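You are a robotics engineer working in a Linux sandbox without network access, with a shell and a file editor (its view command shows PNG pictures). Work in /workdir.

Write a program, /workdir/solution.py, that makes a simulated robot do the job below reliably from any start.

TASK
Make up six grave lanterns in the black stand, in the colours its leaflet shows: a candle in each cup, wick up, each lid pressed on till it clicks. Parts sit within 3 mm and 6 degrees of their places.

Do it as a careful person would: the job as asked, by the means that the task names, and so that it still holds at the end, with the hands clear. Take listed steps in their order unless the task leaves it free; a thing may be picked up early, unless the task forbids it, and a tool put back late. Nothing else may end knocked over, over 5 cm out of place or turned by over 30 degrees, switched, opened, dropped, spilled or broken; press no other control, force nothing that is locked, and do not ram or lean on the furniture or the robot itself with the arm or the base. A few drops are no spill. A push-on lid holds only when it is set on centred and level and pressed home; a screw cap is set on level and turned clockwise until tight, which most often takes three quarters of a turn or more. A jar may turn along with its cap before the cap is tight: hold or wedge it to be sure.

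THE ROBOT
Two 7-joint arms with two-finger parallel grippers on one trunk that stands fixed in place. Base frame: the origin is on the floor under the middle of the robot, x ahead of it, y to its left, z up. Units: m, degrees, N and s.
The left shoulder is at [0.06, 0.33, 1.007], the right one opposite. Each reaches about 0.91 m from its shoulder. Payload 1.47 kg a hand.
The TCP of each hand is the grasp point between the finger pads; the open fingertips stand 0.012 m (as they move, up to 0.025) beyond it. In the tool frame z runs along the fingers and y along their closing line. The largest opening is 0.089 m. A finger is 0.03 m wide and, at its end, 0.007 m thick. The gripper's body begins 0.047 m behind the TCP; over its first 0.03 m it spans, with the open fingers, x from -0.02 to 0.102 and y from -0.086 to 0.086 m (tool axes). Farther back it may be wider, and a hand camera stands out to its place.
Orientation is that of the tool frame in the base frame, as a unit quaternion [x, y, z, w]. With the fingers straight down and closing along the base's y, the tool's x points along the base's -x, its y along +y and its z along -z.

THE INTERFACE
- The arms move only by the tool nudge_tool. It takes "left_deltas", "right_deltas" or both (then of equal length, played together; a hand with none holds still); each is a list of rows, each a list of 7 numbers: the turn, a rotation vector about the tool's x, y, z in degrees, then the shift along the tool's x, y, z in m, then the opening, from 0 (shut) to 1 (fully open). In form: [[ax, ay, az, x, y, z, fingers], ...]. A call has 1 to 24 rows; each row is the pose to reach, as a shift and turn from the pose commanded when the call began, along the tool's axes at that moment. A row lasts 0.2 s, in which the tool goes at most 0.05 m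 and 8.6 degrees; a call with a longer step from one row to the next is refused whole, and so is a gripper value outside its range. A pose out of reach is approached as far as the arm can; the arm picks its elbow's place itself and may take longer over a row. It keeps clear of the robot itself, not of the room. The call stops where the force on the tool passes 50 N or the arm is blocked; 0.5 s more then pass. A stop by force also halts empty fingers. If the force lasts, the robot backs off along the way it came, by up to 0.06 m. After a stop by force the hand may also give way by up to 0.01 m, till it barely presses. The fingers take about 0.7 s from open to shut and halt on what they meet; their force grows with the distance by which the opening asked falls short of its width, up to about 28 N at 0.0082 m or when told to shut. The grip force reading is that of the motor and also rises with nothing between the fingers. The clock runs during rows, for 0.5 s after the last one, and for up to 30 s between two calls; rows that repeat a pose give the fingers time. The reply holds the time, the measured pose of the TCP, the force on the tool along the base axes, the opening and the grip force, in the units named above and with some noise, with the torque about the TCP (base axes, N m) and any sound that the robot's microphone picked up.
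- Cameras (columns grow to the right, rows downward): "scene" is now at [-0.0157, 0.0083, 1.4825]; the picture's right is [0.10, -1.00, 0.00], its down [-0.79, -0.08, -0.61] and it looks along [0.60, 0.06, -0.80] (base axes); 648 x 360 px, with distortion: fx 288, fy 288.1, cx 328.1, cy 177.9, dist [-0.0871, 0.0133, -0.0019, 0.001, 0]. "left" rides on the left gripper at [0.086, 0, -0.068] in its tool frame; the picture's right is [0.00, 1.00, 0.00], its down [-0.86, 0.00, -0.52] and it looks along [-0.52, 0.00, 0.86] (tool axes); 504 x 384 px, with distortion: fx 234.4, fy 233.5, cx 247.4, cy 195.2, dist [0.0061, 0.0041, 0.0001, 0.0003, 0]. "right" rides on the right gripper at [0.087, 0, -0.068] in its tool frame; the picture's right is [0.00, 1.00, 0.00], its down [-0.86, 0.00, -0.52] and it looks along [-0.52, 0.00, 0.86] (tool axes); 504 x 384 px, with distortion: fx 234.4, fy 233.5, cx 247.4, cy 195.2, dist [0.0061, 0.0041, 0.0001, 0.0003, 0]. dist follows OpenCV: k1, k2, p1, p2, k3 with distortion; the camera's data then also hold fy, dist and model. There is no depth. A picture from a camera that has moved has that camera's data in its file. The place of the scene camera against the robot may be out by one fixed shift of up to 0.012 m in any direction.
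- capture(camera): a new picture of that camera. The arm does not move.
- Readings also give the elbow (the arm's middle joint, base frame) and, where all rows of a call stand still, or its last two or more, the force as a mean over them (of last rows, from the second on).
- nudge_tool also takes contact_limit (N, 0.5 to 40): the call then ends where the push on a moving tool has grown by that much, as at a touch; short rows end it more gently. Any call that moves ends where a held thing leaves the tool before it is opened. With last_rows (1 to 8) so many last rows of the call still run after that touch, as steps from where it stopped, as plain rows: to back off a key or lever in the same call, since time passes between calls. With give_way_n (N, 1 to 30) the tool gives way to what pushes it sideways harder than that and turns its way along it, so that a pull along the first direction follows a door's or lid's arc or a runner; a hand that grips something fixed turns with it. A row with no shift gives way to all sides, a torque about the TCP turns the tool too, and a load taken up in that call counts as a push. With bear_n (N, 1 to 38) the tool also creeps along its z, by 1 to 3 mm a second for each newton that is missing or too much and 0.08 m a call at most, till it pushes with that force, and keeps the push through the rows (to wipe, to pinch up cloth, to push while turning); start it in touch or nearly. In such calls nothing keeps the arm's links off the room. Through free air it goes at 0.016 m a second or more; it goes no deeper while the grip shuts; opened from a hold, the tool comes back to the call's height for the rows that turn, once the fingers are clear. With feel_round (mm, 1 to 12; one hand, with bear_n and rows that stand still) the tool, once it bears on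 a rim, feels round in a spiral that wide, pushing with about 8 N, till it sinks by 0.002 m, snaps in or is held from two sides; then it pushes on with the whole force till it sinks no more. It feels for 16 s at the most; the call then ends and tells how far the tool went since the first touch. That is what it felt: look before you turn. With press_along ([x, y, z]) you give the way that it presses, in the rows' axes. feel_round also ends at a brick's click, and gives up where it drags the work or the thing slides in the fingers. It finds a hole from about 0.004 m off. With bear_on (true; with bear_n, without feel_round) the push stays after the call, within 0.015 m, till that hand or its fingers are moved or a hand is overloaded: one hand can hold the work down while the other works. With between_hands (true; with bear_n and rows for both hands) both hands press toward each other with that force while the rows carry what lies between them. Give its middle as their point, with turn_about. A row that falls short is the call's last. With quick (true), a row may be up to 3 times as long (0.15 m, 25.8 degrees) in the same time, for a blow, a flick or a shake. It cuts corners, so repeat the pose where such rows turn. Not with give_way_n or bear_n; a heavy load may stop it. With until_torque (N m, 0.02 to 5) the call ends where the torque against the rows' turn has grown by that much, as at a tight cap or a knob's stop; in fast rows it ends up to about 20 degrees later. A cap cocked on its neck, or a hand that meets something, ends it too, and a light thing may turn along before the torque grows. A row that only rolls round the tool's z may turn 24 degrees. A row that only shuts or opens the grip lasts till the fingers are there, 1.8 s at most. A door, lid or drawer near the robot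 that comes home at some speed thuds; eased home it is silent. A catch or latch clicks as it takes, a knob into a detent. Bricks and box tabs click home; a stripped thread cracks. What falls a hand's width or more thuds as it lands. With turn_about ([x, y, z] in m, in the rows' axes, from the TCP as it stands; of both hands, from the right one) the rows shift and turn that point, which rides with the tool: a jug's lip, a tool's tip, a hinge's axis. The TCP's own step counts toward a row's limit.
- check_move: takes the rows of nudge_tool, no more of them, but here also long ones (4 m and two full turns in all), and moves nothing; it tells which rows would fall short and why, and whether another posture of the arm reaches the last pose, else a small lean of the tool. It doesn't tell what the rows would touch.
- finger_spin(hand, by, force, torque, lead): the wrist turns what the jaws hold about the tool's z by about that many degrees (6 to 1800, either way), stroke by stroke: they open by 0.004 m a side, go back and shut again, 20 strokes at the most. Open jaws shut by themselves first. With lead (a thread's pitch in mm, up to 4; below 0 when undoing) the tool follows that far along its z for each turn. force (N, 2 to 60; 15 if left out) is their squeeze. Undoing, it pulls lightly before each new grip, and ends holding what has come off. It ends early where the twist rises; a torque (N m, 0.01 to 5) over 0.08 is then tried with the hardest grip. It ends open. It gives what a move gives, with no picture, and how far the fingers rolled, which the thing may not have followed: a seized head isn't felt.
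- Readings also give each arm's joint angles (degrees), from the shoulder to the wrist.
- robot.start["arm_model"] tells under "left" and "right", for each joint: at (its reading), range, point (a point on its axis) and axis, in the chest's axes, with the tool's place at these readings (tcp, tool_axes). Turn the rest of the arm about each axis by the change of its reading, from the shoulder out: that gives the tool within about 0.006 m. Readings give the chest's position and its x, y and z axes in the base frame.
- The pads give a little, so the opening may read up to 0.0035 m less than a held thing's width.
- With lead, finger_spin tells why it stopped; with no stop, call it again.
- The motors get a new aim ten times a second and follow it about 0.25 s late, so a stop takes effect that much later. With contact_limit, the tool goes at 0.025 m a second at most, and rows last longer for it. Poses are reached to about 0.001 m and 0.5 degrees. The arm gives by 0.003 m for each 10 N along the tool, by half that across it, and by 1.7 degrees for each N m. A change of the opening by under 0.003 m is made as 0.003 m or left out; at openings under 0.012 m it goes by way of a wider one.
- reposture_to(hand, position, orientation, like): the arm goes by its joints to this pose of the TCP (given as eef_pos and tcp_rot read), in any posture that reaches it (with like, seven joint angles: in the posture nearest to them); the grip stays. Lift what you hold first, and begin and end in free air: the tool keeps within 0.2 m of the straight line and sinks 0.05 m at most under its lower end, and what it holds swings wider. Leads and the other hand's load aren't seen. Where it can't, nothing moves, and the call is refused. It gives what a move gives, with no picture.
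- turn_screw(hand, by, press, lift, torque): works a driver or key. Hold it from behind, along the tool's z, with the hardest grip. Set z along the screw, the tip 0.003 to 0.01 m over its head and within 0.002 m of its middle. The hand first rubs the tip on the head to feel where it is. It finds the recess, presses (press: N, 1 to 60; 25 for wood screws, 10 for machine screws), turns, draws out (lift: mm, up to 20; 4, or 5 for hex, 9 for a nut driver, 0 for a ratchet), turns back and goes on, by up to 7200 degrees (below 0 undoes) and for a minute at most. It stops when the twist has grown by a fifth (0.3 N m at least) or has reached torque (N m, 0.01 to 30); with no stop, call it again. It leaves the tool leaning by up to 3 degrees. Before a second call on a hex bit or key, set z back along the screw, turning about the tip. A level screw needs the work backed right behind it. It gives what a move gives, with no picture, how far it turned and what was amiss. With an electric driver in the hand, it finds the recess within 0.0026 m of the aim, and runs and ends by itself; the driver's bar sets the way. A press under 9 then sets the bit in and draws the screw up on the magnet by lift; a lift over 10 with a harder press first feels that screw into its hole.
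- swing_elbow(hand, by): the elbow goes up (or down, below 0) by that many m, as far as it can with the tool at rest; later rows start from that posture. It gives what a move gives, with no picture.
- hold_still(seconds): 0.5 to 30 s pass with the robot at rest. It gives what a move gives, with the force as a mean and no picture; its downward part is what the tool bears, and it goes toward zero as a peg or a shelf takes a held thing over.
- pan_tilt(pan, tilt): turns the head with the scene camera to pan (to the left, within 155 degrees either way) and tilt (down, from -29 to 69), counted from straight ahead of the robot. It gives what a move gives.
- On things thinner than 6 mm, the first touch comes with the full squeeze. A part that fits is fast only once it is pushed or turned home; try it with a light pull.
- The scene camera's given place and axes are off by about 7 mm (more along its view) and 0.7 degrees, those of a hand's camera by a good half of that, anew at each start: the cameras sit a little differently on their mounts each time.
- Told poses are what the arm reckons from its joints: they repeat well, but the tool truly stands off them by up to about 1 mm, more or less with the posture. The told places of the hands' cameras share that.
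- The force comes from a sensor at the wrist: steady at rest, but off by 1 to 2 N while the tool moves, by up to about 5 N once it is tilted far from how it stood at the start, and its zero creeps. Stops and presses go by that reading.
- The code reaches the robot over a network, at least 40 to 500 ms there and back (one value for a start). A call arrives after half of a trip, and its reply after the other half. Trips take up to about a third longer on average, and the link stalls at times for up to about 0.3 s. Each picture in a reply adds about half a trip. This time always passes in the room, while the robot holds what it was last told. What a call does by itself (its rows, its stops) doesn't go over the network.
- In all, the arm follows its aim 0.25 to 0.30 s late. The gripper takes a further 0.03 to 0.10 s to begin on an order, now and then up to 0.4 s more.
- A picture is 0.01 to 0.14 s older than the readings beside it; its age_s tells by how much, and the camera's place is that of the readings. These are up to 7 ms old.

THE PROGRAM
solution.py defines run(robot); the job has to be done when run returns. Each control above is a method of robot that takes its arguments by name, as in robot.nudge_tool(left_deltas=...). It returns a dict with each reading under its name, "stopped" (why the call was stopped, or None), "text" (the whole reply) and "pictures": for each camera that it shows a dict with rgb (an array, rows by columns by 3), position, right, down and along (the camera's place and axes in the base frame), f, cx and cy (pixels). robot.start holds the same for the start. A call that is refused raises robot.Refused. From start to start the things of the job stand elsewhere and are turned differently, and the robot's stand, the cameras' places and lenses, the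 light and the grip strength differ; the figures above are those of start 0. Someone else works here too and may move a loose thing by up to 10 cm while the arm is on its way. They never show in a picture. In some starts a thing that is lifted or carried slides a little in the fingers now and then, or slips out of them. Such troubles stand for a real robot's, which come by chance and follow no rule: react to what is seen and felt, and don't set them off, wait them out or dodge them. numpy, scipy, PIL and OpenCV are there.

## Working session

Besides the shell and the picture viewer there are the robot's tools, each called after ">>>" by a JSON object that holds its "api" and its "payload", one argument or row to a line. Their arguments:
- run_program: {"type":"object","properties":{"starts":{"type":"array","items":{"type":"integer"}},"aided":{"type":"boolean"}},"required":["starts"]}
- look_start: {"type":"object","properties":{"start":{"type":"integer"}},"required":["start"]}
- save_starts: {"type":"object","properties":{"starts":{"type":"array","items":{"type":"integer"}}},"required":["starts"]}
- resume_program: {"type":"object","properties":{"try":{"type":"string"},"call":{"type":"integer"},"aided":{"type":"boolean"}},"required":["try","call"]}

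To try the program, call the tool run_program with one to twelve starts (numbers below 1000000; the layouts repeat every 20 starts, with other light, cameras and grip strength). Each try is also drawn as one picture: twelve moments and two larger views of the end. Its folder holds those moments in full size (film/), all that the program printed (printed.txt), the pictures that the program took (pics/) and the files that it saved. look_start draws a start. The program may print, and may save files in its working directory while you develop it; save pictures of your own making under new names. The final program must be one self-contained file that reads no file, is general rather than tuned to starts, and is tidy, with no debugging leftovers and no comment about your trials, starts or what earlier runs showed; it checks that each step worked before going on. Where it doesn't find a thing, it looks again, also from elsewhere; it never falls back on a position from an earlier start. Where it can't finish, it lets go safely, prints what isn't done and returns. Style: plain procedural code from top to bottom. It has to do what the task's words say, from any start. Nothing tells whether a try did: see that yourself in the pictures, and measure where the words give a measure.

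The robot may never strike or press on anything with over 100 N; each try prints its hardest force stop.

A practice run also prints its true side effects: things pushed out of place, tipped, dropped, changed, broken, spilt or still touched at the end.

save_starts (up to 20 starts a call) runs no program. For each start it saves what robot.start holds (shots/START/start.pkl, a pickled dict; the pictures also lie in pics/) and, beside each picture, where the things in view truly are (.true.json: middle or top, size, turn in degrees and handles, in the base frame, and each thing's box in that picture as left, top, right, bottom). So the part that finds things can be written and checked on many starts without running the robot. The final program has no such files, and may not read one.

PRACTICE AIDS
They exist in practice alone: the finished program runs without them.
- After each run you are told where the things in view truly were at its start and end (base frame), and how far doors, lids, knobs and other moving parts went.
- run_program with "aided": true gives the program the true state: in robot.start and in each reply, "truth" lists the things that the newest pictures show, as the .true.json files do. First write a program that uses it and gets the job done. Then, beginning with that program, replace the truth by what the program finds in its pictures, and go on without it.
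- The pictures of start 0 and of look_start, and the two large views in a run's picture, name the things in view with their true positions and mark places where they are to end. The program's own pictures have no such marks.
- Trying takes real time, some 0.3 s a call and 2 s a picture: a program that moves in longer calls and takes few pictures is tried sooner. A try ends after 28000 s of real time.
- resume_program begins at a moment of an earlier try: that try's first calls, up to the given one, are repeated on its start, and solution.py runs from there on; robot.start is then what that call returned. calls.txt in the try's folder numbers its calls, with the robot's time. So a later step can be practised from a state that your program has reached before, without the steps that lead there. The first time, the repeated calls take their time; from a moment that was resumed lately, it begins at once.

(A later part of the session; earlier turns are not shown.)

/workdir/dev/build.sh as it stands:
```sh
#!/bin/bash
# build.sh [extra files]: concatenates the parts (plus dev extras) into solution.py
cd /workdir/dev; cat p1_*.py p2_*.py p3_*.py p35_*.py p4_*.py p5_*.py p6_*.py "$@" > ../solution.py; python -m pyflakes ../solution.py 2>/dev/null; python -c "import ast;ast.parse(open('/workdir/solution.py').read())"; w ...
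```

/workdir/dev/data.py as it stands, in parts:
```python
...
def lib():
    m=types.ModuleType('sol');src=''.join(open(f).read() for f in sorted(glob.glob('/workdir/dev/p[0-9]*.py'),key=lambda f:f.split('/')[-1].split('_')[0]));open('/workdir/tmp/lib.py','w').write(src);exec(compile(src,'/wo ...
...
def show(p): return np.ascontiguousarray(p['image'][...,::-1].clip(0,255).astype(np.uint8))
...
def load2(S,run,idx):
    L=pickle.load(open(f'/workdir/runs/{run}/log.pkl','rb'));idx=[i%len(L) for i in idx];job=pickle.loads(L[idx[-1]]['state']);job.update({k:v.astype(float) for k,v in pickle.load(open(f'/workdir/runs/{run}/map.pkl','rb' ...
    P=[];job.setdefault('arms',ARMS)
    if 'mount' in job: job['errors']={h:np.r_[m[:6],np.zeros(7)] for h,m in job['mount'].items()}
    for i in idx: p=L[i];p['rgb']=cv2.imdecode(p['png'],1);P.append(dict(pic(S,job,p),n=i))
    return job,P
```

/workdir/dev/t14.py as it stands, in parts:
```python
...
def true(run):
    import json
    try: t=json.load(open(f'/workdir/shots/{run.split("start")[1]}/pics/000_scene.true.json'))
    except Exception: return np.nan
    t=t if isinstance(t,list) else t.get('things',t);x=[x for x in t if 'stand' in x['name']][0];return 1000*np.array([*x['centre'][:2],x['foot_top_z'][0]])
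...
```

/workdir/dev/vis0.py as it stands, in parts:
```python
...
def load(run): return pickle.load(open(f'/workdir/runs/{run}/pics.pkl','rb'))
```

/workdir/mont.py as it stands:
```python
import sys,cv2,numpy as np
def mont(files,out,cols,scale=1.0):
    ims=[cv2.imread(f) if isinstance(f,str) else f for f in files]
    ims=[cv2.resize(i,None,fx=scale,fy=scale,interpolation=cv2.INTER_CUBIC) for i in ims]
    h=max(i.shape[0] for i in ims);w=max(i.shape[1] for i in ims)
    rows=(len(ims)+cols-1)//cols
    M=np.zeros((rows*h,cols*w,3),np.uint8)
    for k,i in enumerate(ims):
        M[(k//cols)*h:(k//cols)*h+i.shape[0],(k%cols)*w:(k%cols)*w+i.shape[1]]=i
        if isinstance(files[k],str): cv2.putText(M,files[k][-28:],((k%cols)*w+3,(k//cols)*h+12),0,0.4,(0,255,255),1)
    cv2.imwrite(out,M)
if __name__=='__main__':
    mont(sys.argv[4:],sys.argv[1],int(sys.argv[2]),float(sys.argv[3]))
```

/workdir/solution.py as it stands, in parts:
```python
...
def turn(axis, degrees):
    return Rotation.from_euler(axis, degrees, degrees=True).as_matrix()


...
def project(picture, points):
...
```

```bash
cd /workdir/dev; cat p35_parts.py
```

```text
# ---------------------------------------------------------------- finding parts

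def new_part(colour, foot, axis=UP):
    return {"colour": colour, "kind": KIND[colour], "foot": np.array(foot, float), "axis": np.array(axis, float)}


def centred(colour, centre, axis):
    return new_part(colour, centre - axis * HEIGHT[KIND[colour]] / 2, axis)


def flipped(part):
    return dict(part, foot=part["foot"] + HEIGHT[part["kind"]] * part["axis"], axis=-part["axis"])


def tilting(axis):
    """The least turn that takes the vertical to an axis."""
    hinge = unit(np.cross(UP, axis) + [1e-9, 0, 0])
    return Rotation.from_rotvec(hinge * np.arccos(np.clip(axis[2], -1, 1))).as_matrix()


def surface(part, count=36):
    rings = np.vstack([radius * circle(count) + height * UP for radius, height in PROFILE[part["kind"]]])
    return part["foot"] + rings @ tilting(part["axis"]).T


def pixel_size(picture, point):
    return max((point - picture["eye"]) @ picture["axes"][2], 0.03) / picture["f"]


def outline(picture, points, count=56):
    """Evenly spaced points on the outline of a convex cloud, their pixels, and the directions out of it."""
    pixels = project(picture, points)
    hull = cv2.convexHull(pixels.astype(np.float32), returnPoints=False)[:, 0]
    hull = np.r_[hull, hull[0]]
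    length = np.r_[0, np.cumsum(np.linalg.norm(np.diff(pixels[hull], axis=0), axis=1))]
    spots = np.linspace(0, length[-1], count, endpoint=False)
    points = np.stack([np.interp(spots, length, values) for values in points[hull].T], 1)
    pixels = project(picture, points)
    normals = unit(np.roll(pixels, -1, 0) - np.roll(pixels, 1, 0) + 1e-9)[:, ::-1] * [1, -1]
    return points, pixels, normals * np.sign((normals * (pixels - pixels.mean(0))).sum())


def near_brim(picture, part):
    """The near side of a cup's mouth or a candle's top, which shows within its outline: points, pixels, directions."""
    top = part["foot"] + HEIGHT[part["kind"]] * part["axis"]
    rays = circle(40) @ tilting(part["axis"]).T
    points = top + BRIM.get(part["kind"], 0) * rays
    sight = unit(picture["eye"] - points)
    shown = ((sight * rays).sum(1) > 0.08) & (sight @ part["axis"] > 0.15) & (part["kind"] in BRIM)
    return points[shown], *across_line(picture, points[shown], np.cross(part["axis"], rays[shown]), rays[shown])


def trace_part(picture, part, reach, clear):
    """Look for a part's edges within reach of where they should be: points, directions, offsets, weights, seen."""
    rim = outline(picture, surface(part))
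    points, pixels, normals = (np.vstack(pair) for pair in zip(rim, near_brim(picture, part)))
    reach = max(reach / pixel_size(picture, middle(part)), 2.0)
    offsets = np.arange(-np.ceil(reach) - 3, np.ceil(reach) + 3.1, 0.5)
    lines = pixels[:, None] + offsets[:, None] * normals[:, None]
    colours, own = sample(picture["image"], lines), sample(picture[part["colour"]], lines)
    change = colours[:, 8:-4] - colours[:, 4:-8]
    contrast = np.linalg.norm(change - 0.6 * change.mean(-1, keepdims=True), axis=-1) / (colours.mean() + 60)
    inside, outside = own[:, :-12], own[:, 12:]
    grey = colours.mean(-1)
    alike = ramp(grey[:, 12:] / (grey[:, :-12] + 1), 0.7, 0.95) if part["colour"] == "white" else 1
    sure = inside * (1 - 0.8 * outside * alike)
    sure[len(rim[0]):] = outside[len(rim[0]):]
    free = ndimage.minimum_filter1d(sample(clear, lines), 7, axis=1)[:, 6:-6] > 0.99
    offsets = offsets[6:-6]
    scores = np.sqrt(contrast) * ndimage.maximum_filter1d(sure, 3, axis=1) * free
    found, strength = peak(scores * (1 - 0.2 * (offsets / (reach + 3)) ** 2), offsets)
    glossy_foot = ((points - part["foot"]) @ part["axis"] < 0.020) & (part["kind"] == "cup")
    return points, normals, found, ramp(strength - 0.2 * glossy_foot, 0.08, 0.2), free[:, len(offsets) // 2]


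def unhidden(picture, part, others):
    """The mask of the pixels at which neither a finger nor a nearer part hides this one."""
    sight, nearer = picture["eye"] - middle(part), []
    for other in others:
        way = middle(other) - middle(part)
        if 0.02 < np.hypot(*way[:2]) < 0.2 and way @ (sight * [1, 1, 0.5]) > 0:
            nearer.append(surface(other, 12))
    return picture["clear"] * (1 - shadow(picture, nearer, 1)) if nearer else picture["clear"]


def resting_freedom(part):
    """The ways in which a part on the table may be off: columns of shift and turn, one deviation each."""
    turns = (0, 0, 0) if abs(part["axis"][2]) > 0.99 else (0.03, 0.03, 0.5)
    return np.diag([0.02, 0.02, 0.0005, *turns])


def held_freedom(part, place, axes):
    """The ways in which a held part may slide between the pads and swivel about them."""
    x, y, z = axes.T
    swivel = np.r_[np.cross(y, middle(part) - place - 0.01 * z), y]
    return np.array([[*0.002 * x, 0, 0, 0], [*0.0004 * y, 0, 0, 0], [*0.003 * z, 0, 0, 0], [*0.003 * UP, 0, 0, 0],
                     0.04 * swivel]).T


def fit_part(pictures, guess, freedom, reaches, others=()):
    """The part moved within its freedom till its outline lies on the edges in the pictures."""
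    views = [(picture, unhidden(picture, guess, others)) for picture in pictures]
    part, values = dict(guess), np.zeros(freedom.shape[1])
    for reach in reaches:
        normal, pull = np.eye(len(values)), -values
        for picture, clear in views:
            points, normals, found, weights, _ = trace_part(picture, part, reach, clear)
            slopes = project(picture, points[:, None] + 1e-4 * np.eye(3)) - project(picture, points)[:, None]
            slopes = np.einsum("nij,nj->ni", slopes, normals) / 1e-4
            rows = np.c_[slopes, np.cross(points - middle(part), slopes)] @ freedom
            size = pixel_size(picture, middle(part))
            weights = weights / (1 + (found / max(0.4 * reach / size, 0.8)) ** 2) / (1.5 ** 2 + (0.001 / size) ** 2)
            normal, pull = normal + rows.T * weights @ rows, pull + rows.T * weights @ found
        values = values + np.linalg.solve(normal, pull)
        move = freedom @ values
        part["axis"] = Rotation.from_rotvec(move[3:]).apply(guess["axis"])
        part["foot"] = middle(guess) + move[:3] - part["axis"] * HEIGHT[part["kind"]] / 2
    return part


def match(picture, part, clear):
    """How well a part's outline and colour agree with a picture, from 0 to 1, and the share of it in sight."""
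    _, _, found, weights, seen = trace_part(picture, part, 0.005, clear)
    if not seen.any():
        return 0.0, 0.0
    slack = 0.8 + 0.0008 / pixel_size(picture, middle(part))
    pixels = outline(picture, surface(part))[1]
    within = pixels + np.array([0.15, 0.3, 0.5])[:, None, None] * (pixels.mean(0) - pixels)
    own = sample(picture[part["colour"]], within) + 0.7 * (part["kind"] == "cup") * sample(picture["white"], within)
    coloured = np.average(own, weights=sample(clear, within) + 1e-6)
    return float((weights * ramp(np.abs(found), 2 * slack, slack))[seen].mean() * ramp(coloured, 0.2, 0.7)), seen.mean()


def agreement(pictures, part, others=(), least_seen=0.5):
    """The match of a part over the better half of the pictures that show it; in the rest it may be hidden."""
    matches = [match(picture, part, unhidden(picture, part, others)) for picture in pictures]
    scores = sorted((score for score, seen in matches if seen > least_seen), reverse=True)
    count = max((len(scores) + 1) // 2, min(len(pictures), 2), 1)
    return sum(scores[:count]) / count


def top_mark(picture, part):
    """How clearly the end that is taken for a part's top shows a wick or an open mouth: over 1 if it does."""
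    top = part["foot"] + HEIGHT[part["kind"]] * part["axis"]
    if part["kind"] == "candle":
        across = unit(np.cross(part["axis"], picture["eye"] - top) + 1e-6)
        wick = top + 0.001 * np.arange(1, 9)[:, None] * part["axis"]
        lines = wick[:, None] + 0.0005 * np.arange(-11, 12)[:, None] * across
        light = np.log(sample(picture["image"], project(picture, lines))[..., 0] + 6).reshape(2, 4, -1).mean(1)
        sides = np.array([light[:, :-12], light[:, 12:]]) - light[:, 6:-6]
        return max(sides.min(0).max(), (-sides).min(0).max()) / 0.08
    rays = circle(24) @ tilting(part["axis"]).T
    rays = rays[rays @ unit(picture["eye"] - top) < 0.1]
    radii = np.array([0.012, 0.015, 0.0195, 0.0205, 0.0215])[:, None, None]
    strength = np.ptp(sample(picture["image"], project(picture, top + radii * rays)), axis=-1) + 5
    return np.median(np.log(strength[2:].max(0) / strength[:2].mean(0))) / 0.12


def right_way_round(picture, part):
    """The part with its top at the end that has the wick, mouth or dome; a lying cup's mouth is its higher end."""
    if part["kind"] == "lid":
        other = fit_part([picture], flipped(part), resting_freedom(part), (0.008, 0.006, 0.004, 0.003))
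        return other if agreement([picture], other) > agreement([picture], part) + 0.1 else part
    if part["kind"] == "cup" and abs(part["axis"][2]) < 0.7:
        return part if part["axis"][2] > -0.02 else flipped(part)
    near = part if part["axis"] @ (picture["eye"] - middle(part)) > 0 else flipped(part)
    return near if top_mark(picture, near) > 1 else flipped(near)


def showing(pictures, point):
    around = point + 0.02 * circle(6)
    return [picture for picture in pictures if sample(picture["clear"], project(picture, around)).any()]


def blobs(picture, colour, table):
    """Places on the table over which the picture shows a patch of a part's colour and about its width."""
    kind = KIND[colour]
    mask = picture[colour] > 0.5
    if colour == "white":
        mask &= picture["light"] > cv2.dilate(picture["light"], np.ones((15, 15))) - 0.45
    mask = ndimage.binary_fill_holes(cv2.morphologyEx(mask.astype(np.uint8), cv2.MORPH_CLOSE, np.ones((3, 3))))
    depth = cv2.GaussianBlur(cv2.distanceTransform(mask.astype(np.uint8), cv2.DIST_L2, 5), (0, 0), 2)
    pixels = np.argwhere((depth == cv2.dilate(depth, np.ones((9, 9)))) & (depth > 2.5))[:, ::-1]
    places = at_height(picture, pixels, table + 0.5 * HEIGHT[kind]) if len(pixels) else []
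    return [np.r_[place[:2], table] for (u, v), place in zip(pixels, places)
            if 0.45 < depth[v, u] * pixel_size(picture, place) / RADIUS[kind] < 1.5
            and 0.2 < place[0] < 1.05 and abs(place[1]) < 0.8]


def poses_at(colour, place, fallen):
    """The ways in which a part may rest at a place on the table."""
    kind = KIND[colour]
    if not fallen:
        return [new_part(colour, place)]
    if kind == "lid":
        return [new_part(colour, place), flipped(new_part(colour, place))]
    return [new_part(colour, place)] + [centred(colour, place + RADIUS[kind] * UP, axis) for axis in circle(8)[:4]]


def apart(part, others, gap=0.03):
    return all(np.linalg.norm((middle(part) - middle(other))[:2]) > gap for other in others)


def on_table(job, part):
    """Whether a part is beside the stand; a fallen one that matches only fairly has to lie where the table was bare."""
    cell = (middle(part)[:2] - MAP_CORNER) / MAP_CELL
    local = (middle(part) - job["stand"][:3]) @ turn("z", job["stand"][3])
    likely = upright(part) or part["score"] > 0.8 or ndimage.map_coordinates(job["bare"], cell[:, None], order=0)[0] > 0
    return likely and (np.abs(local[:2]) > STAND_HALF).any()


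def free_fit(pictures, part, known):
    """A part fitted to several pictures in whatever attitude suits them."""
    free = np.diag([0.02, 0.02, 0.02, 0.5, 0.5, 0.5])
    part = fit_part(pictures, part, free, (0.016, 0.014, 0.011, 0.008))
    part = fit_part(pictures, part, free, (0.007, 0.005, 0.003), known)
    return flipped(part) if part["axis"][2] < 0 and part["kind"] != "lid" else part


def fits_at(job, pictures, colour, place, known, fallen):
    """Scored fits of a part near a place on the table; a fallen one may also lean on something."""
    views = showing(pictures, middle(new_part(colour, place)))
    views, fits = sorted(views, key=lambda view: np.linalg.norm(view["eye"] - place))[:6], []
    for guess in poses_at(colour, place, fallen) if len(views) > 1 else []:
        part = fit_part(views, guess, resting_freedom(guess), (0.02, 0.014, 0.008), known)
        if agreement(views, part, known) > 0.15:
            part = flipped(part) if part["axis"][2] < 0 and part["kind"] == "cup" else part
            part = fit_part(views, part, resting_freedom(part), (0.008, 0.005, 0.003), known)
            fits.append(dict(part, score=agreement(views, part, known)))
    best = max(fits, key=lambda part: part["score"], default=None)
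    if fallen and len(views) > 2 and best and 0.3 < best["score"] < 0.95:
        for axis in unit(circle(6) + 0.8 * UP):
            part = free_fit(views, centred(colour, middle(best) + 0.01 * UP, axis), known)
            if 0.2 < abs(part["axis"][2]) < 0.97 and abs(surface(part)[:, 2].min() - job["table"]) < 0.004:
                fits.append(dict(part, score=agreement(views, part, known) ** 2, astray=True))
    return fits


def find_parts(job, pictures, colours, known=(), fallen=False):
    """Parts of these colours on the table, other than the known ones, the surest first."""
    found = []
    for colour in colours:
        settled, tried = [part for part in known if part["colour"] == colour or not fallen], []
        for place in (place for picture in pictures for place in blobs(picture, colour, job["table"])):
            seed = new_part(colour, place)
            if apart(seed, settled, 0.02) and apart(seed, tried, 0.008):
                fits = fits_at(job, pictures, colour, place, known, fallen)
                tried.append(seed)
                settled += [part for part in fits if part["score"] > 0.8]
                found += fits
    parts = []
    for part in sorted(found, key=lambda part: -part["score"]):
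        if on_table(job, part) and apart(part, parts) and apart(part, known, 0.012 if part.get("astray") else 0.03):
            parts.append(part)
    return parts


def find_stray(job, pictures, colour):
    """The best match for a part that has fallen onto the stand or against it, in any attitude."""
    known = resting_parts(job)
    steps = np.arange(-0.16, 0.16, 0.008)
    grid = job["stand"][:3] + block(steps, steps[5:-5], np.arange(0.016, 0.17, 0.008)) @ turn("z", job["stand"][3]).T
    grid = grid[room_at(job, grid) > -0.003]
    votes = np.ones(len(grid))
    for picture in pictures:
        alike = [surface(part, 12) for part in known if {part["colour"], colour} in ({colour}, {"yellow", "gold"})]
        mask = picture[colour] * (1 - 0.8 * shadow(picture, alike, 1)) * (colour != "white" or picture["light"] > -0.2)
        mask = np.where(picture["clear"] > 0, mask, 0.3).astype(np.float32)
        votes *= 0.1 + sample(cv2.GaussianBlur(mask, (0, 0), 9), project(picture, grid))
    axes, found = [unit(axis) for axis in block(*[[-1.0, 0.0, 1.0]] * 3) if axis.any()], []
    for _ in range(3):
        centre = grid[votes.argmax()]
        votes[np.linalg.norm(grid - centre, axis=1) < 0.035] = 0
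        for axis in axes if KIND[colour] == "lid" else axes[13:]:
            part = free_fit(pictures, centred(colour, centre, axis), known)
            if all(np.linalg.norm(middle(part) - middle(other)) > 0.025 for other in known):
                found.append(dict(part, score=agreement(pictures, part, known, 0.35)))
    return max(found, key=lambda part: part["score"] + 0.1 * abs(part["axis"][2]), default=None)


# ---------------------------------------------------------------- mapping what else is on the table

def stand_blocks(job):
    corners = [block([-STAND_HALF[0], STAND_HALF[0]], [0, 2 * y], [0, z + RING_HEIGHT]) for _, y, z in SEATS[[1, 4]]]
    return [job["stand"][:3] + tier @ turn("z", job["stand"][3]).T for tier in corners]


def map_grid(job):
    cells = np.moveaxis(np.indices((*MAP_SHAPE[:2], 1)), 0, -1)[:, :, 0]
    return cells * MAP_CELL + [*MAP_CORNER, job["table"]]


def map_clutter(job, pictures):
    """Carve the space over the table: it is free wherever bare table, a part or the stand shows through it."""
    grid = map_grid(job)
    free, sighted = np.zeros(MAP_SHAPE, bool), np.zeros(MAP_SHAPE[:2], int)
    known = [surface(part, 12) for part in job["loose"]] + stand_blocks(job)
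    for picture in pictures:
        bare = cv2.morphologyEx((picture["table"] > 0.5).astype(np.float32), cv2.MORPH_OPEN, np.ones((5, 5)))
        sighted += sample(bare, project(picture, grid)) > 0.99
        bare = np.maximum(bare, shadow(picture, known, 3)) * picture["clear"]
        for level in range(MAP_SHAPE[2]):
            free[..., level] |= sample(bare, project(picture, grid + level * MAP_CELL * UP)) > 0.99
    hull = cv2.convexHull(np.argwhere(ndimage.binary_opening(sighted > 1, iterations=2))[:, ::-1].astype(np.int32))
    top = ndimage.binary_erosion(cv2.fillConvexPoly(np.zeros(MAP_SHAPE[:2], np.uint8), hull, 1), iterations=2)
    taken = ndimage.binary_opening(top & ~free[..., 0], np.ones((2, 2)))
    free[..., :LEAST_LEVELS], free[..., MOST_LEVELS:] = False, True
    solid = np.logical_and.accumulate(~free, 2) & taken[..., None]
    job["clutter"] = ndimage.distance_transform_edt(~solid, sampling=MAP_CELL) - MAP_CELL / 2
    job["bare"] = ndimage.distance_transform_edt(top & ~taken, sampling=MAP_CELL)
```

```bash
cd /workdir/dev; cat p4_plan.py
```

```text
# ---------------------------------------------------------------- choosing grips and ways

SWINGS = np.arange(-130, 131, 10.0)
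SWING_COST = (SWINGS / 110) ** 2
LEANS = np.arange(0, 51, 5.0)
LEAN_COST = {"cup": (LEANS / 40) ** 2, "candle": (LEANS / 40) ** 2, "lid": (LEANS / 16) ** 2}
ROLLS = (0, -18, 18)
PLAY_TAKE, PLAY_LEAVE = 0.014, 0.008
EASY_LEANS, RIGHTING_LEANS, ROCKING = (-25, 50), (-50, 68), 15
TOO_COSTLY = 6.0


def seat_place(job, seat):
    return job["stand"][:3] + turn("z", job["stand"][3]) @ SEATS[seat]


def grip_place(kind, foot, axes):
    """Where the TCP goes to hold an upright part; a leaning pad meets it nearer to its lower corner."""
    rise = axes[..., 2, 0]
    cross = -0.008 * np.clip(rise / 0.42, -1, 1)
    height = TIP_HEIGHT[kind] + 0.015 * np.abs(rise) + cross * rise
    return foot + height[..., None] * UP - cross[..., None] * axes[..., 0] - fingertip(WIDTH[kind]) * axes[..., 2]


def grip_width(part, axes=np.eye(3)):
    """The width of a part between the pads of a tool with these axes: its length if they close on its ends."""
    return np.where(np.abs(axes[..., 1] @ part["axis"]) > 0.7, HEIGHT[part["kind"]], WIDTH[part["kind"]])


def way_up(axes):
    """The steepest direction along the pads."""
    return unit(UP - axes[..., 1] * axes[..., 2:, 1])


def grasp_place(job, part, axes, along):
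    """Where the TCP goes to take a fallen part: by its sides at along from its foot, or by its ends above the wick."""
    kind, width = part["kind"], grip_width(part, axes)[..., None]
    x, y, z = np.moveaxis(axes, -1, 0)
    tip = np.where(width == WIDTH[kind], part["foot"] + along[..., None] * part["axis"] + 0.011 * z,
                   middle(part) + 0.012 * np.clip(x[..., 2:] / 0.7, -1, 1) * x)
    floor = np.where(width == WIDTH[kind], job["table"] + 0.0025, middle(part)[2] + 0.0035)
    lowest = tip[..., 2:] - 0.015 * np.abs(x[..., 2:]) - (width / 2 + 0.011) * np.abs(y[..., 2:])
    return tip + np.maximum(floor - lowest, 0) * way_up(axes) - fingertip(width) * z


def setbacks(job, hand, places, axes):
    """Cost of tool poses for being much like ones at which this hand has failed."""
    cost = 0
    for place, tried in job["failed"][hand]:
        unlike = (((places - place)[..., :2] / 0.05) ** 2).sum(-1) + (((axes - tried) / 0.35) ** 2).sum((-1, -2))
        cost = cost + 4 * np.exp(-unlike)
    return cost


def effort(job, hand, places, axes, lift=0.0):
    """Cost for the arm of tool poses from which it is to rise by lift."""
    worst = np.maximum(strain(hand, places, axes), strain(hand, places + lift * UP, axes))
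    return worst + setbacks(job, hand, places, axes)


def grip_table(job, hand, kind, foot, play, lift, skip, leans):
    """For each lean, the cost of the best heading for holding an upright part at foot, and that heading."""
    headings = bearing(hand, foot) + SWINGS
    axes = attitude(headings[None, :], leans[:, None])
    places = grip_place(kind, foot, axes)
    cost = crowding(job, places, axes, WIDTH[kind] + play, skip) + effort(job, hand, places, axes, lift) + SWING_COST
    return cost.min(1), headings[cost.argmin(1)]


def take_table(job, hand, part):
    return grip_table(job, hand, part["kind"], part["foot"], PLAY_TAKE, 0.07, [part], LEANS)


def seat_table(job, hand, kind, seat, leans=LEANS):
    foot = seat_place(job, seat) + max(SEAT_HEIGHT[kind], MOUTH_HEIGHT[kind] - TIP_HEIGHT[kind] - 0.006) * UP
    lift = seat_place(job, seat)[2] + MOUTH_HEIGHT[kind] + 0.03 - foot[2]
    return grip_table(job, hand, kind, foot, PLAY_LEAVE, lift, job["stacks"][seat], leans)


def join_tables(part, hand, take, leave):
    """The grip whose lean suits both the taking and the leaving of a part best."""
    cost = take[0] + leave[0] + LEAN_COST[part["kind"]]
    axes = attitude(take[1][cost.argmin()], LEANS[cost.argmin()])
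    place = grip_place(part["kind"], part["foot"], axes)
    return {"cost": cost.min(), "hand": hand, "part": part, "grip": (place, axes)}


def find_way(job, hand, goal, goal_axes):
    """Poses that lead up, across and down to a goal, clear of things with the hand and what it holds."""
    start, start_axes = tool_pose(job, hand)
    ends = np.array([heading_lean(start_axes), heading_lean(goal_axes)])
    for end, place in zip(ends, (start, goal)):
        end[0] = (end[0] - bearing(hand, place) + 180) % 360 - 180 + bearing(hand, place)
    points = hand_points(max(job["reading"][hand + "_opening"], job["opening"][hand]))[0][::2]
    if job["held"][hand]:
        points = np.vstack([points, surface(job["held"][hand], 8)])
    count = int(max(np.linalg.norm((goal - start)[:2]) / 0.02, np.abs(ends[1] - ends[0]).max() / 8, 2)) + 1
    share = np.linspace(0, 1, count)[:, None]
    angles = ends[0] + share * (ends[1] - ends[0])
    axes = attitude(angles[:, 0], angles[:, 1])
    line = start + share * (goal - start)
    inward = unit((shoulder(hand) - (start + goal) / 2) * [1, 1, 0])
    best = (np.inf, None)
    for bow in (0, 0.06, -0.06, 0.13, 0.2):
        for rise in np.arange(0, 0.25, 0.015):
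            cost = 8 * rise + 5 * abs(bow)
            if cost >= best[0]:
                break
            places = line + bow * np.sin(np.pi * share) * inward
            places[:, 2] = np.maximum(line[:, 2], min(start[2], goal[2]) + rise)
            room = room_at(job, places[:, None] + points @ np.swapaxes(axes, 1, 2)).min(1)
            wanted = np.full(count, 0.025)
            wanted[[0, -1]] = 0.01
            cost += 30 * np.maximum(1 - room / wanted, 0).max() ** 2 + 0.5 * strain(hand, places, axes).max()
            if cost < best[0]:
                best = (cost, places)
    keep = np.unique(np.linspace(0, count - 1, 5).round().astype(int))
    return [(best[1][i], axes[i]) for i in keep] + [(goal, goal_axes)]


def view_pose(job, hand, target, distance, swing=0, lean=25):
    """A comfortable pose, near the given swing and lean, from which the hand's camera looks at a target."""
    axes = attitude(bearing(hand, target) + SWINGS[None, :], LEANS[:, None])
    places = target - axes @ (CAMERA_MOUNT + distance * CAMERA_AIM)
    cost = (effort(job, hand, places, axes) + crowding(job, places - 0.015 * UP, axes, FULL_OPENING)
            + ((SWINGS[None, :] - swing) / 20) ** 2 + ((LEANS[:, None] - lean) / 20) ** 2)
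    best = np.unravel_index(cost.argmin(), cost.shape)
    return places[best], axes[best]


def lean_in_grip(axis):
    """The lean at which the tool holds a part upright whose axis lies like this in the tool's axes."""
    return np.degrees(np.arctan2(axis[..., 0], -axis[..., 2]))


def eased(lean):
    """A milder lean for standing a part up, at which it rocks onto its foot when it is let go."""
    return lean - np.clip(lean - np.clip(lean, *EASY_LEANS), -ROCKING, ROCKING)


def grips_on(job, part):
    """Tool places and axes for taking a part as it rests, and their costs: least where it can be stood up at once."""
    kind, lying = part["kind"], abs(part["axis"][2]) < 0.5
    alongs = WAIST[kind] + np.array([0, -0.015, -0.030] if lying and kind != "lid" else [0])
    headings = np.degrees(np.arctan2(part["axis"][1], part["axis"][0])) + np.arange(0, 360, 10)
    heading, lean, along, roll = (values.ravel() for values in
                                  np.meshgrid(headings, np.arange(-35, 61, 5), alongs, ROLLS if lying else [0]))
    axes = Rotation.from_rotvec(roll[:, None] * part["axis"], degrees=True).as_matrix() @ attitude(heading, lean)
    skew, held = (axes[..., 1] @ part["axis"]) ** 2, lean_in_grip(part["axis"] @ axes)
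    regrip = ((eased(held) - np.clip(held, *EASY_LEANS)) / 9) ** 2 * (np.abs(held) < 168)
    regrip += ((along - WAIST[kind]) / 0.015) ** 2
    by_ends = 4.5 + 200 * (1 - skew) + 100 * ((kind == "lid") | (along != WAIST[kind]) | (roll != 0))
    costs = np.minimum(np.minimum(regrip, 4) + 60 * skew + (roll / 10) ** 2, by_ends) + (lean / 50) ** 2
    places = grip_place(kind, part["foot"], axes) if upright(part) else grasp_place(job, part, axes, along)
    return places[costs < 9], axes[costs < 9], costs[costs < 9]


def choose_grip(job, part):
    """Cost, hand and tool pose of the best grip on a part as it rests."""
    places, axes, costs = grips_on(job, part)
    widths, options = grip_width(part, axes), []
    for width in np.unique(widths):
        these = widths == width
        costs[these] += crowding(job, places[these], axes[these], width + PLAY_TAKE, [part])
    for hand in HANDS:
        swings = (heading_lean(axes)[0] - bearing(hand, part["foot"]) + 180) % 360 - 180
        cost = costs + effort(job, hand, places, axes, 0.08) + (swings / 110) ** 4
        options.append((cost.min(), hand, (places[cost.argmin()], axes[cost.argmin()])))
    return min(options, key=lambda option: option[0])


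def press_pose(job, top, skip):
    """The hand and its pose for pressing on a point with the lowest edge of the shut fingers."""
    options = []
    for hand in HANDS:
        axes = attitude(bearing(hand, top) + SWINGS[None, :], LEANS[:, None])
        places = top - fingertip(0) * axes[..., 2] + 0.014 * (LEANS[:, None, None] > 0) * axes[..., 0]
        cost = (effort(job, hand, places, axes) + crowding(job, places, axes, 0.0, skip) + LEAN_COST["lid"][:, None]
                + 0.1 * np.abs(axes - tool_pose(job, hand)[1]).sum((-1, -2)) + SWING_COST + (hand not in job["out"]))
        best = np.unravel_index(cost.argmin(), cost.shape)
        options.append((cost[best], hand, places[best], axes[best]))
    return min(options, key=lambda option: option[0])[1:]


def resting_lean(held):
    """The lean for setting a held part down: upright, else lying, else as it was, with the fingers off the table."""
    lean, width = lean_in_grip(held["axis"]), grip_width(held)
    fingers = np.vstack([finger[0] for finger in finger_blocks(width)])
    for option in (eased(lean), (lean + 35) % 90 - 35) if width == WIDTH[held["kind"]] else (0,):
        up = attitude(0, option)[2]
        if RIGHTING_LEANS[0] < option < RIGHTING_LEANS[1] and (fingers @ up).min() > (surface(held) @ up).min() - 0.004:
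            return option
    return heading_lean(held["taken"][1])[1]


def resting_poses(job, hand):
    """The best few tool poses for leaving the held part on a free spot, a lying one with its top toward the arm."""
    held, spots = job["held"][hand], map_grid(job)[::3, ::3]
    room = np.minimum(job["bare"][::3, ::3], room_at(job, spots + 0.01 * UP))
    handy = np.array([0.54, job["stand"][1] + 0.1 * SIDE[hand], job["table"]])
    costs = (np.linalg.norm(spots - handy, axis=-1) / 0.25) ** 2 + (np.maximum(0.075 - room, 0) / 0.015) ** 2
    best = np.argsort(costs, axis=None)[:30]
    spots, costs = spots.reshape(-1, 3)[best], costs.ravel()[best]
    axes = attitude(bearing(hand, spots)[:, None] + SWINGS, resting_lean(held))
    depth = -((surface(held) - middle(held)) @ axes[0, 0, 2]).min()
    places = spots[:, None] + depth * UP - axes @ middle(held)
    outward = (axes @ held["axis"] * unit(spots - shoulder(hand))[:, None] * [1, 1, 0]).sum(-1)
    costs = (costs[:, None] + crowding(job, places, axes, grip_width(held) + PLAY_LEAVE) + SWING_COST
             + effort(job, hand, places, axes, 0.07) + 2 * outward)
    poses = []
    for _ in range(4):
        spot, swing = np.unravel_index(costs.argmin(), costs.shape)
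        poses.append((places[spot, swing], axes[spot, swing]))
        nearby = np.linalg.norm(spots - spots[spot], axis=1) < 0.06
        costs = costs + 2 * (np.abs(SWINGS - SWINGS[swing]) < 35) + nearby[:, None]
    return poses


def choose_move(job, layer, seats):
    """Share the loose parts out among the seats; gives the easiest of these moves, or None."""
    colours = [LAYERS[seat][layer] for seat in seats]
    parts = [part for part in job["loose"] if part["colour"] in colours and upright(part)]
    kind = KIND[colours[0]]
    takes = [{hand: take_table(job, hand, part) for hand in HANDS} for part in parts]
    leaves = [{hand: seat_table(job, hand, kind, seat) for hand in HANDS} for seat in seats]
    moves, costs = {}, np.full((len(seats), len(parts)), 1e4)
    for i, j in np.ndindex(costs.shape):
        if parts[j]["colour"] == colours[i]:
            options = [join_tables(parts[j], hand, takes[j][hand], leaves[i][hand]) for hand in HANDS]
            moves[i, j] = dict(min(options, key=lambda move: move["cost"]), seat=seats[i])
            costs[i, j] = min(moves[i, j]["cost"], 2 * TOO_COSTLY)
    shared = [moves[pair] for pair in zip(*linear_sum_assignment(costs)) if pair in moves]
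    return min(shared, key=lambda move: move["cost"] + 0.5 * (move["hand"] not in job["out"]), default=None)
```

```bash
cd /workdir; cd dev; rm -f ../tmp/*.png; python - <<'E'
from data import *
import json
S=lib();tiles=[]
for run in ['035_start207','035_start205','035_start35']:
    s=run.split('start')[1];T=[]
    for c in ('scene','left','right'):
        t=json.load(open(f'/workdir/shots/{s}/pics/000_{c}.true.json'));T+=t if isinstance(t,list) else t.get('things',t)
    lf=[x for x in T if 'leaf' in x['name'] or 'card' in x['name'] or 'sheet' in x['name']]
    print(sorted({x['name'] for x in T}))
    job,P=load2(S,run,list(range(60)))
    c=np.array(lf[0]['centre']) if lf else job['stand'][:3]+S.turn('z',job['stand'][3])@[0,.14,.1]
    best=[(np.linalg.norm(S.project(p,c)-[250,190]),i) for i,p in enumerate(P)];best.sort();p=P[best[0][1]];u=S.project(p,c);k=2.6
    tiles.append(cv2.warpAffine(show(p),np.array([[k,0,260-k*u[0]],[0,k,260-k*u[1]]]),(520,520),flags=cv2.INTER_CUBIC))
cv2.imwrite('/workdir/tmp/a.png',np.hstack(tiles))
E
./build.sh; awk 'length>120' ../solution.py; grep -n "print(" ../solution.py
```

```text
['blue lantern cup', 'lantern lid', 'lantern stand', 'red lantern cup', 'wax candle', 'yellow lantern cup']
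['blue lantern cup', 'lantern lid', 'lantern stand', 'red lantern cup', 'wax candle', 'yellow lantern cup']
['blue lantern cup', 'lantern lid', 'lantern stand', 'red lantern cup', 'wax candle', 'yellow lantern cup']
1649 ../solution.py
1637:    print("Not done: " + "; ".join(undone) + "." if undone else "All six lanterns are made up, and each lid clicked.")
```

View /workdir/tmp/a.png

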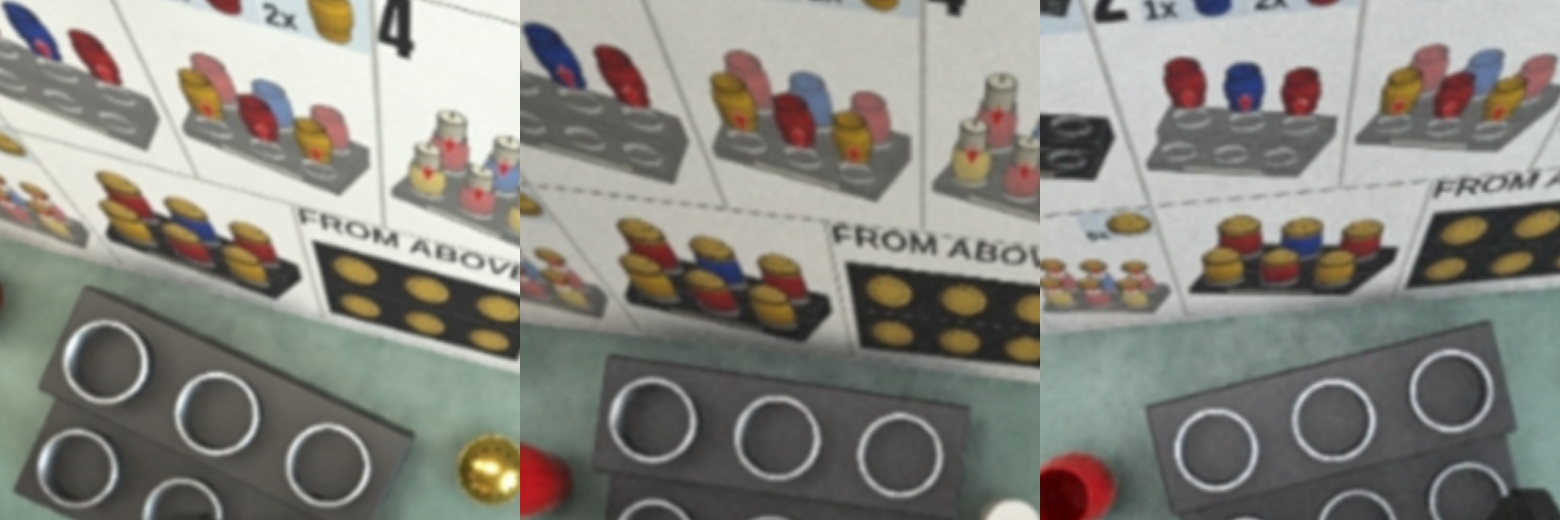

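```bash
cd /workdir; ls start0 start0/pics; python -c "
import json;t=json.load(open('shots/207/pics/000_scene.true.json'));print(json.dumps(t)[:1500])"
```

```text
start0:
pics

start0/pics:
000_left.json
000_left.png
000_right.json
000_right.png
000_scene.json
000_scene.png
{"time_s": 0.0, "things": [{"name": "lantern stand", "centre": [0.629, 0.034, 0.771], "size": [0.244, 0.16, 0.058], "yaw": -107.0, "tilt": 0, "foot_top_z": [0.742, 0.8], "box": [270, 134, 353, 191]}, {"name": "red lantern cup", "centre": [0.527, 0.319, 0.777], "size": [0.054, 0.054, 0.07], "yaw": -91.0, "tilt": 0, "foot_top_z": [0.742, 0.812], "box": [211, 171, 231, 195]}, {"name": "wax candle", "centre": [0.827, 0.297, 0.778], "size": [0.036, 0.036, 0.072], "yaw": 41.0, "tilt": 0, "foot_top_z": [0.742, 0.814], "box": [241, 125, 251, 131]}, {"name": "blue lantern cup", "centre": [0.563, 0.235, 0.777], "size": [0.054, 0.054, 0.07], "yaw": -97.0, "tilt": 0, "foot_top_z": [0.742, 0.812], "box": [240, 162, 258, 185]}, {"name": "wax candle", "centre": [0.749, 0.389, 0.778], "size": [0.036, 0.036, 0.072], "yaw": -50.0, "tilt": 0, "foot_top_z": [0.742, 0.814], "box": [208, 128, 220, 145]}, {"name": "red lantern cup", "centre": [0.594, 0.393, 0.777], "size": [0.054, 0.054, 0.07], "yaw": -146.0, "tilt": 0, "foot_top_z": [0.742, 0.812], "box": [193, 155, 213, 179]}, {"name": "wax candle", "centre": [0.745, -0.254, 0.778], "size": [0.036, 0.036, 0.072], "yaw": 154.0, "tilt": 0, "foot_top_z": [0.742, 0.814]}, {"name": "yellow lantern cup", "centre": [0.482, 0.223, 0.777], "size": [0.054, 0.054, 0.07], "yaw": -66.0, "tilt": 0, "foot_top_z": [0.742, 0.812], "box": [240, 183, 258, 207]}, {"name": "wax candle", "centre": [0.527, -0.175, 0.778], "size": [0.036, 0.036, 0.072], "yaw": 91.0, "ti
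```

View /workdir/runs/035_start205/film.png

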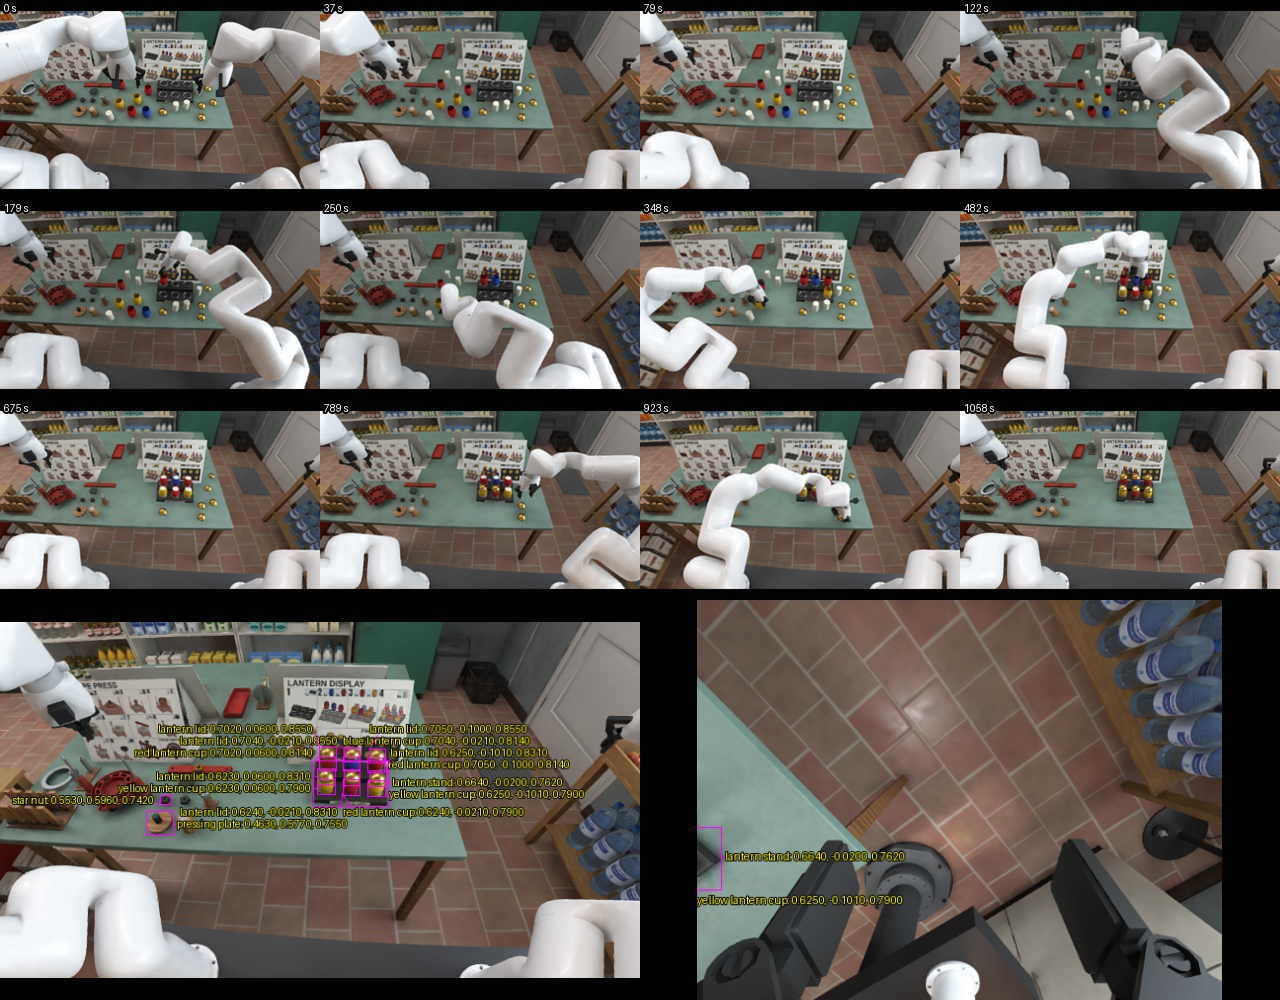

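```bash
cd /workdir; md5sum solution.py
```

```text
6aba26525d7752cb76e43cf066f95dea  solution.py
```

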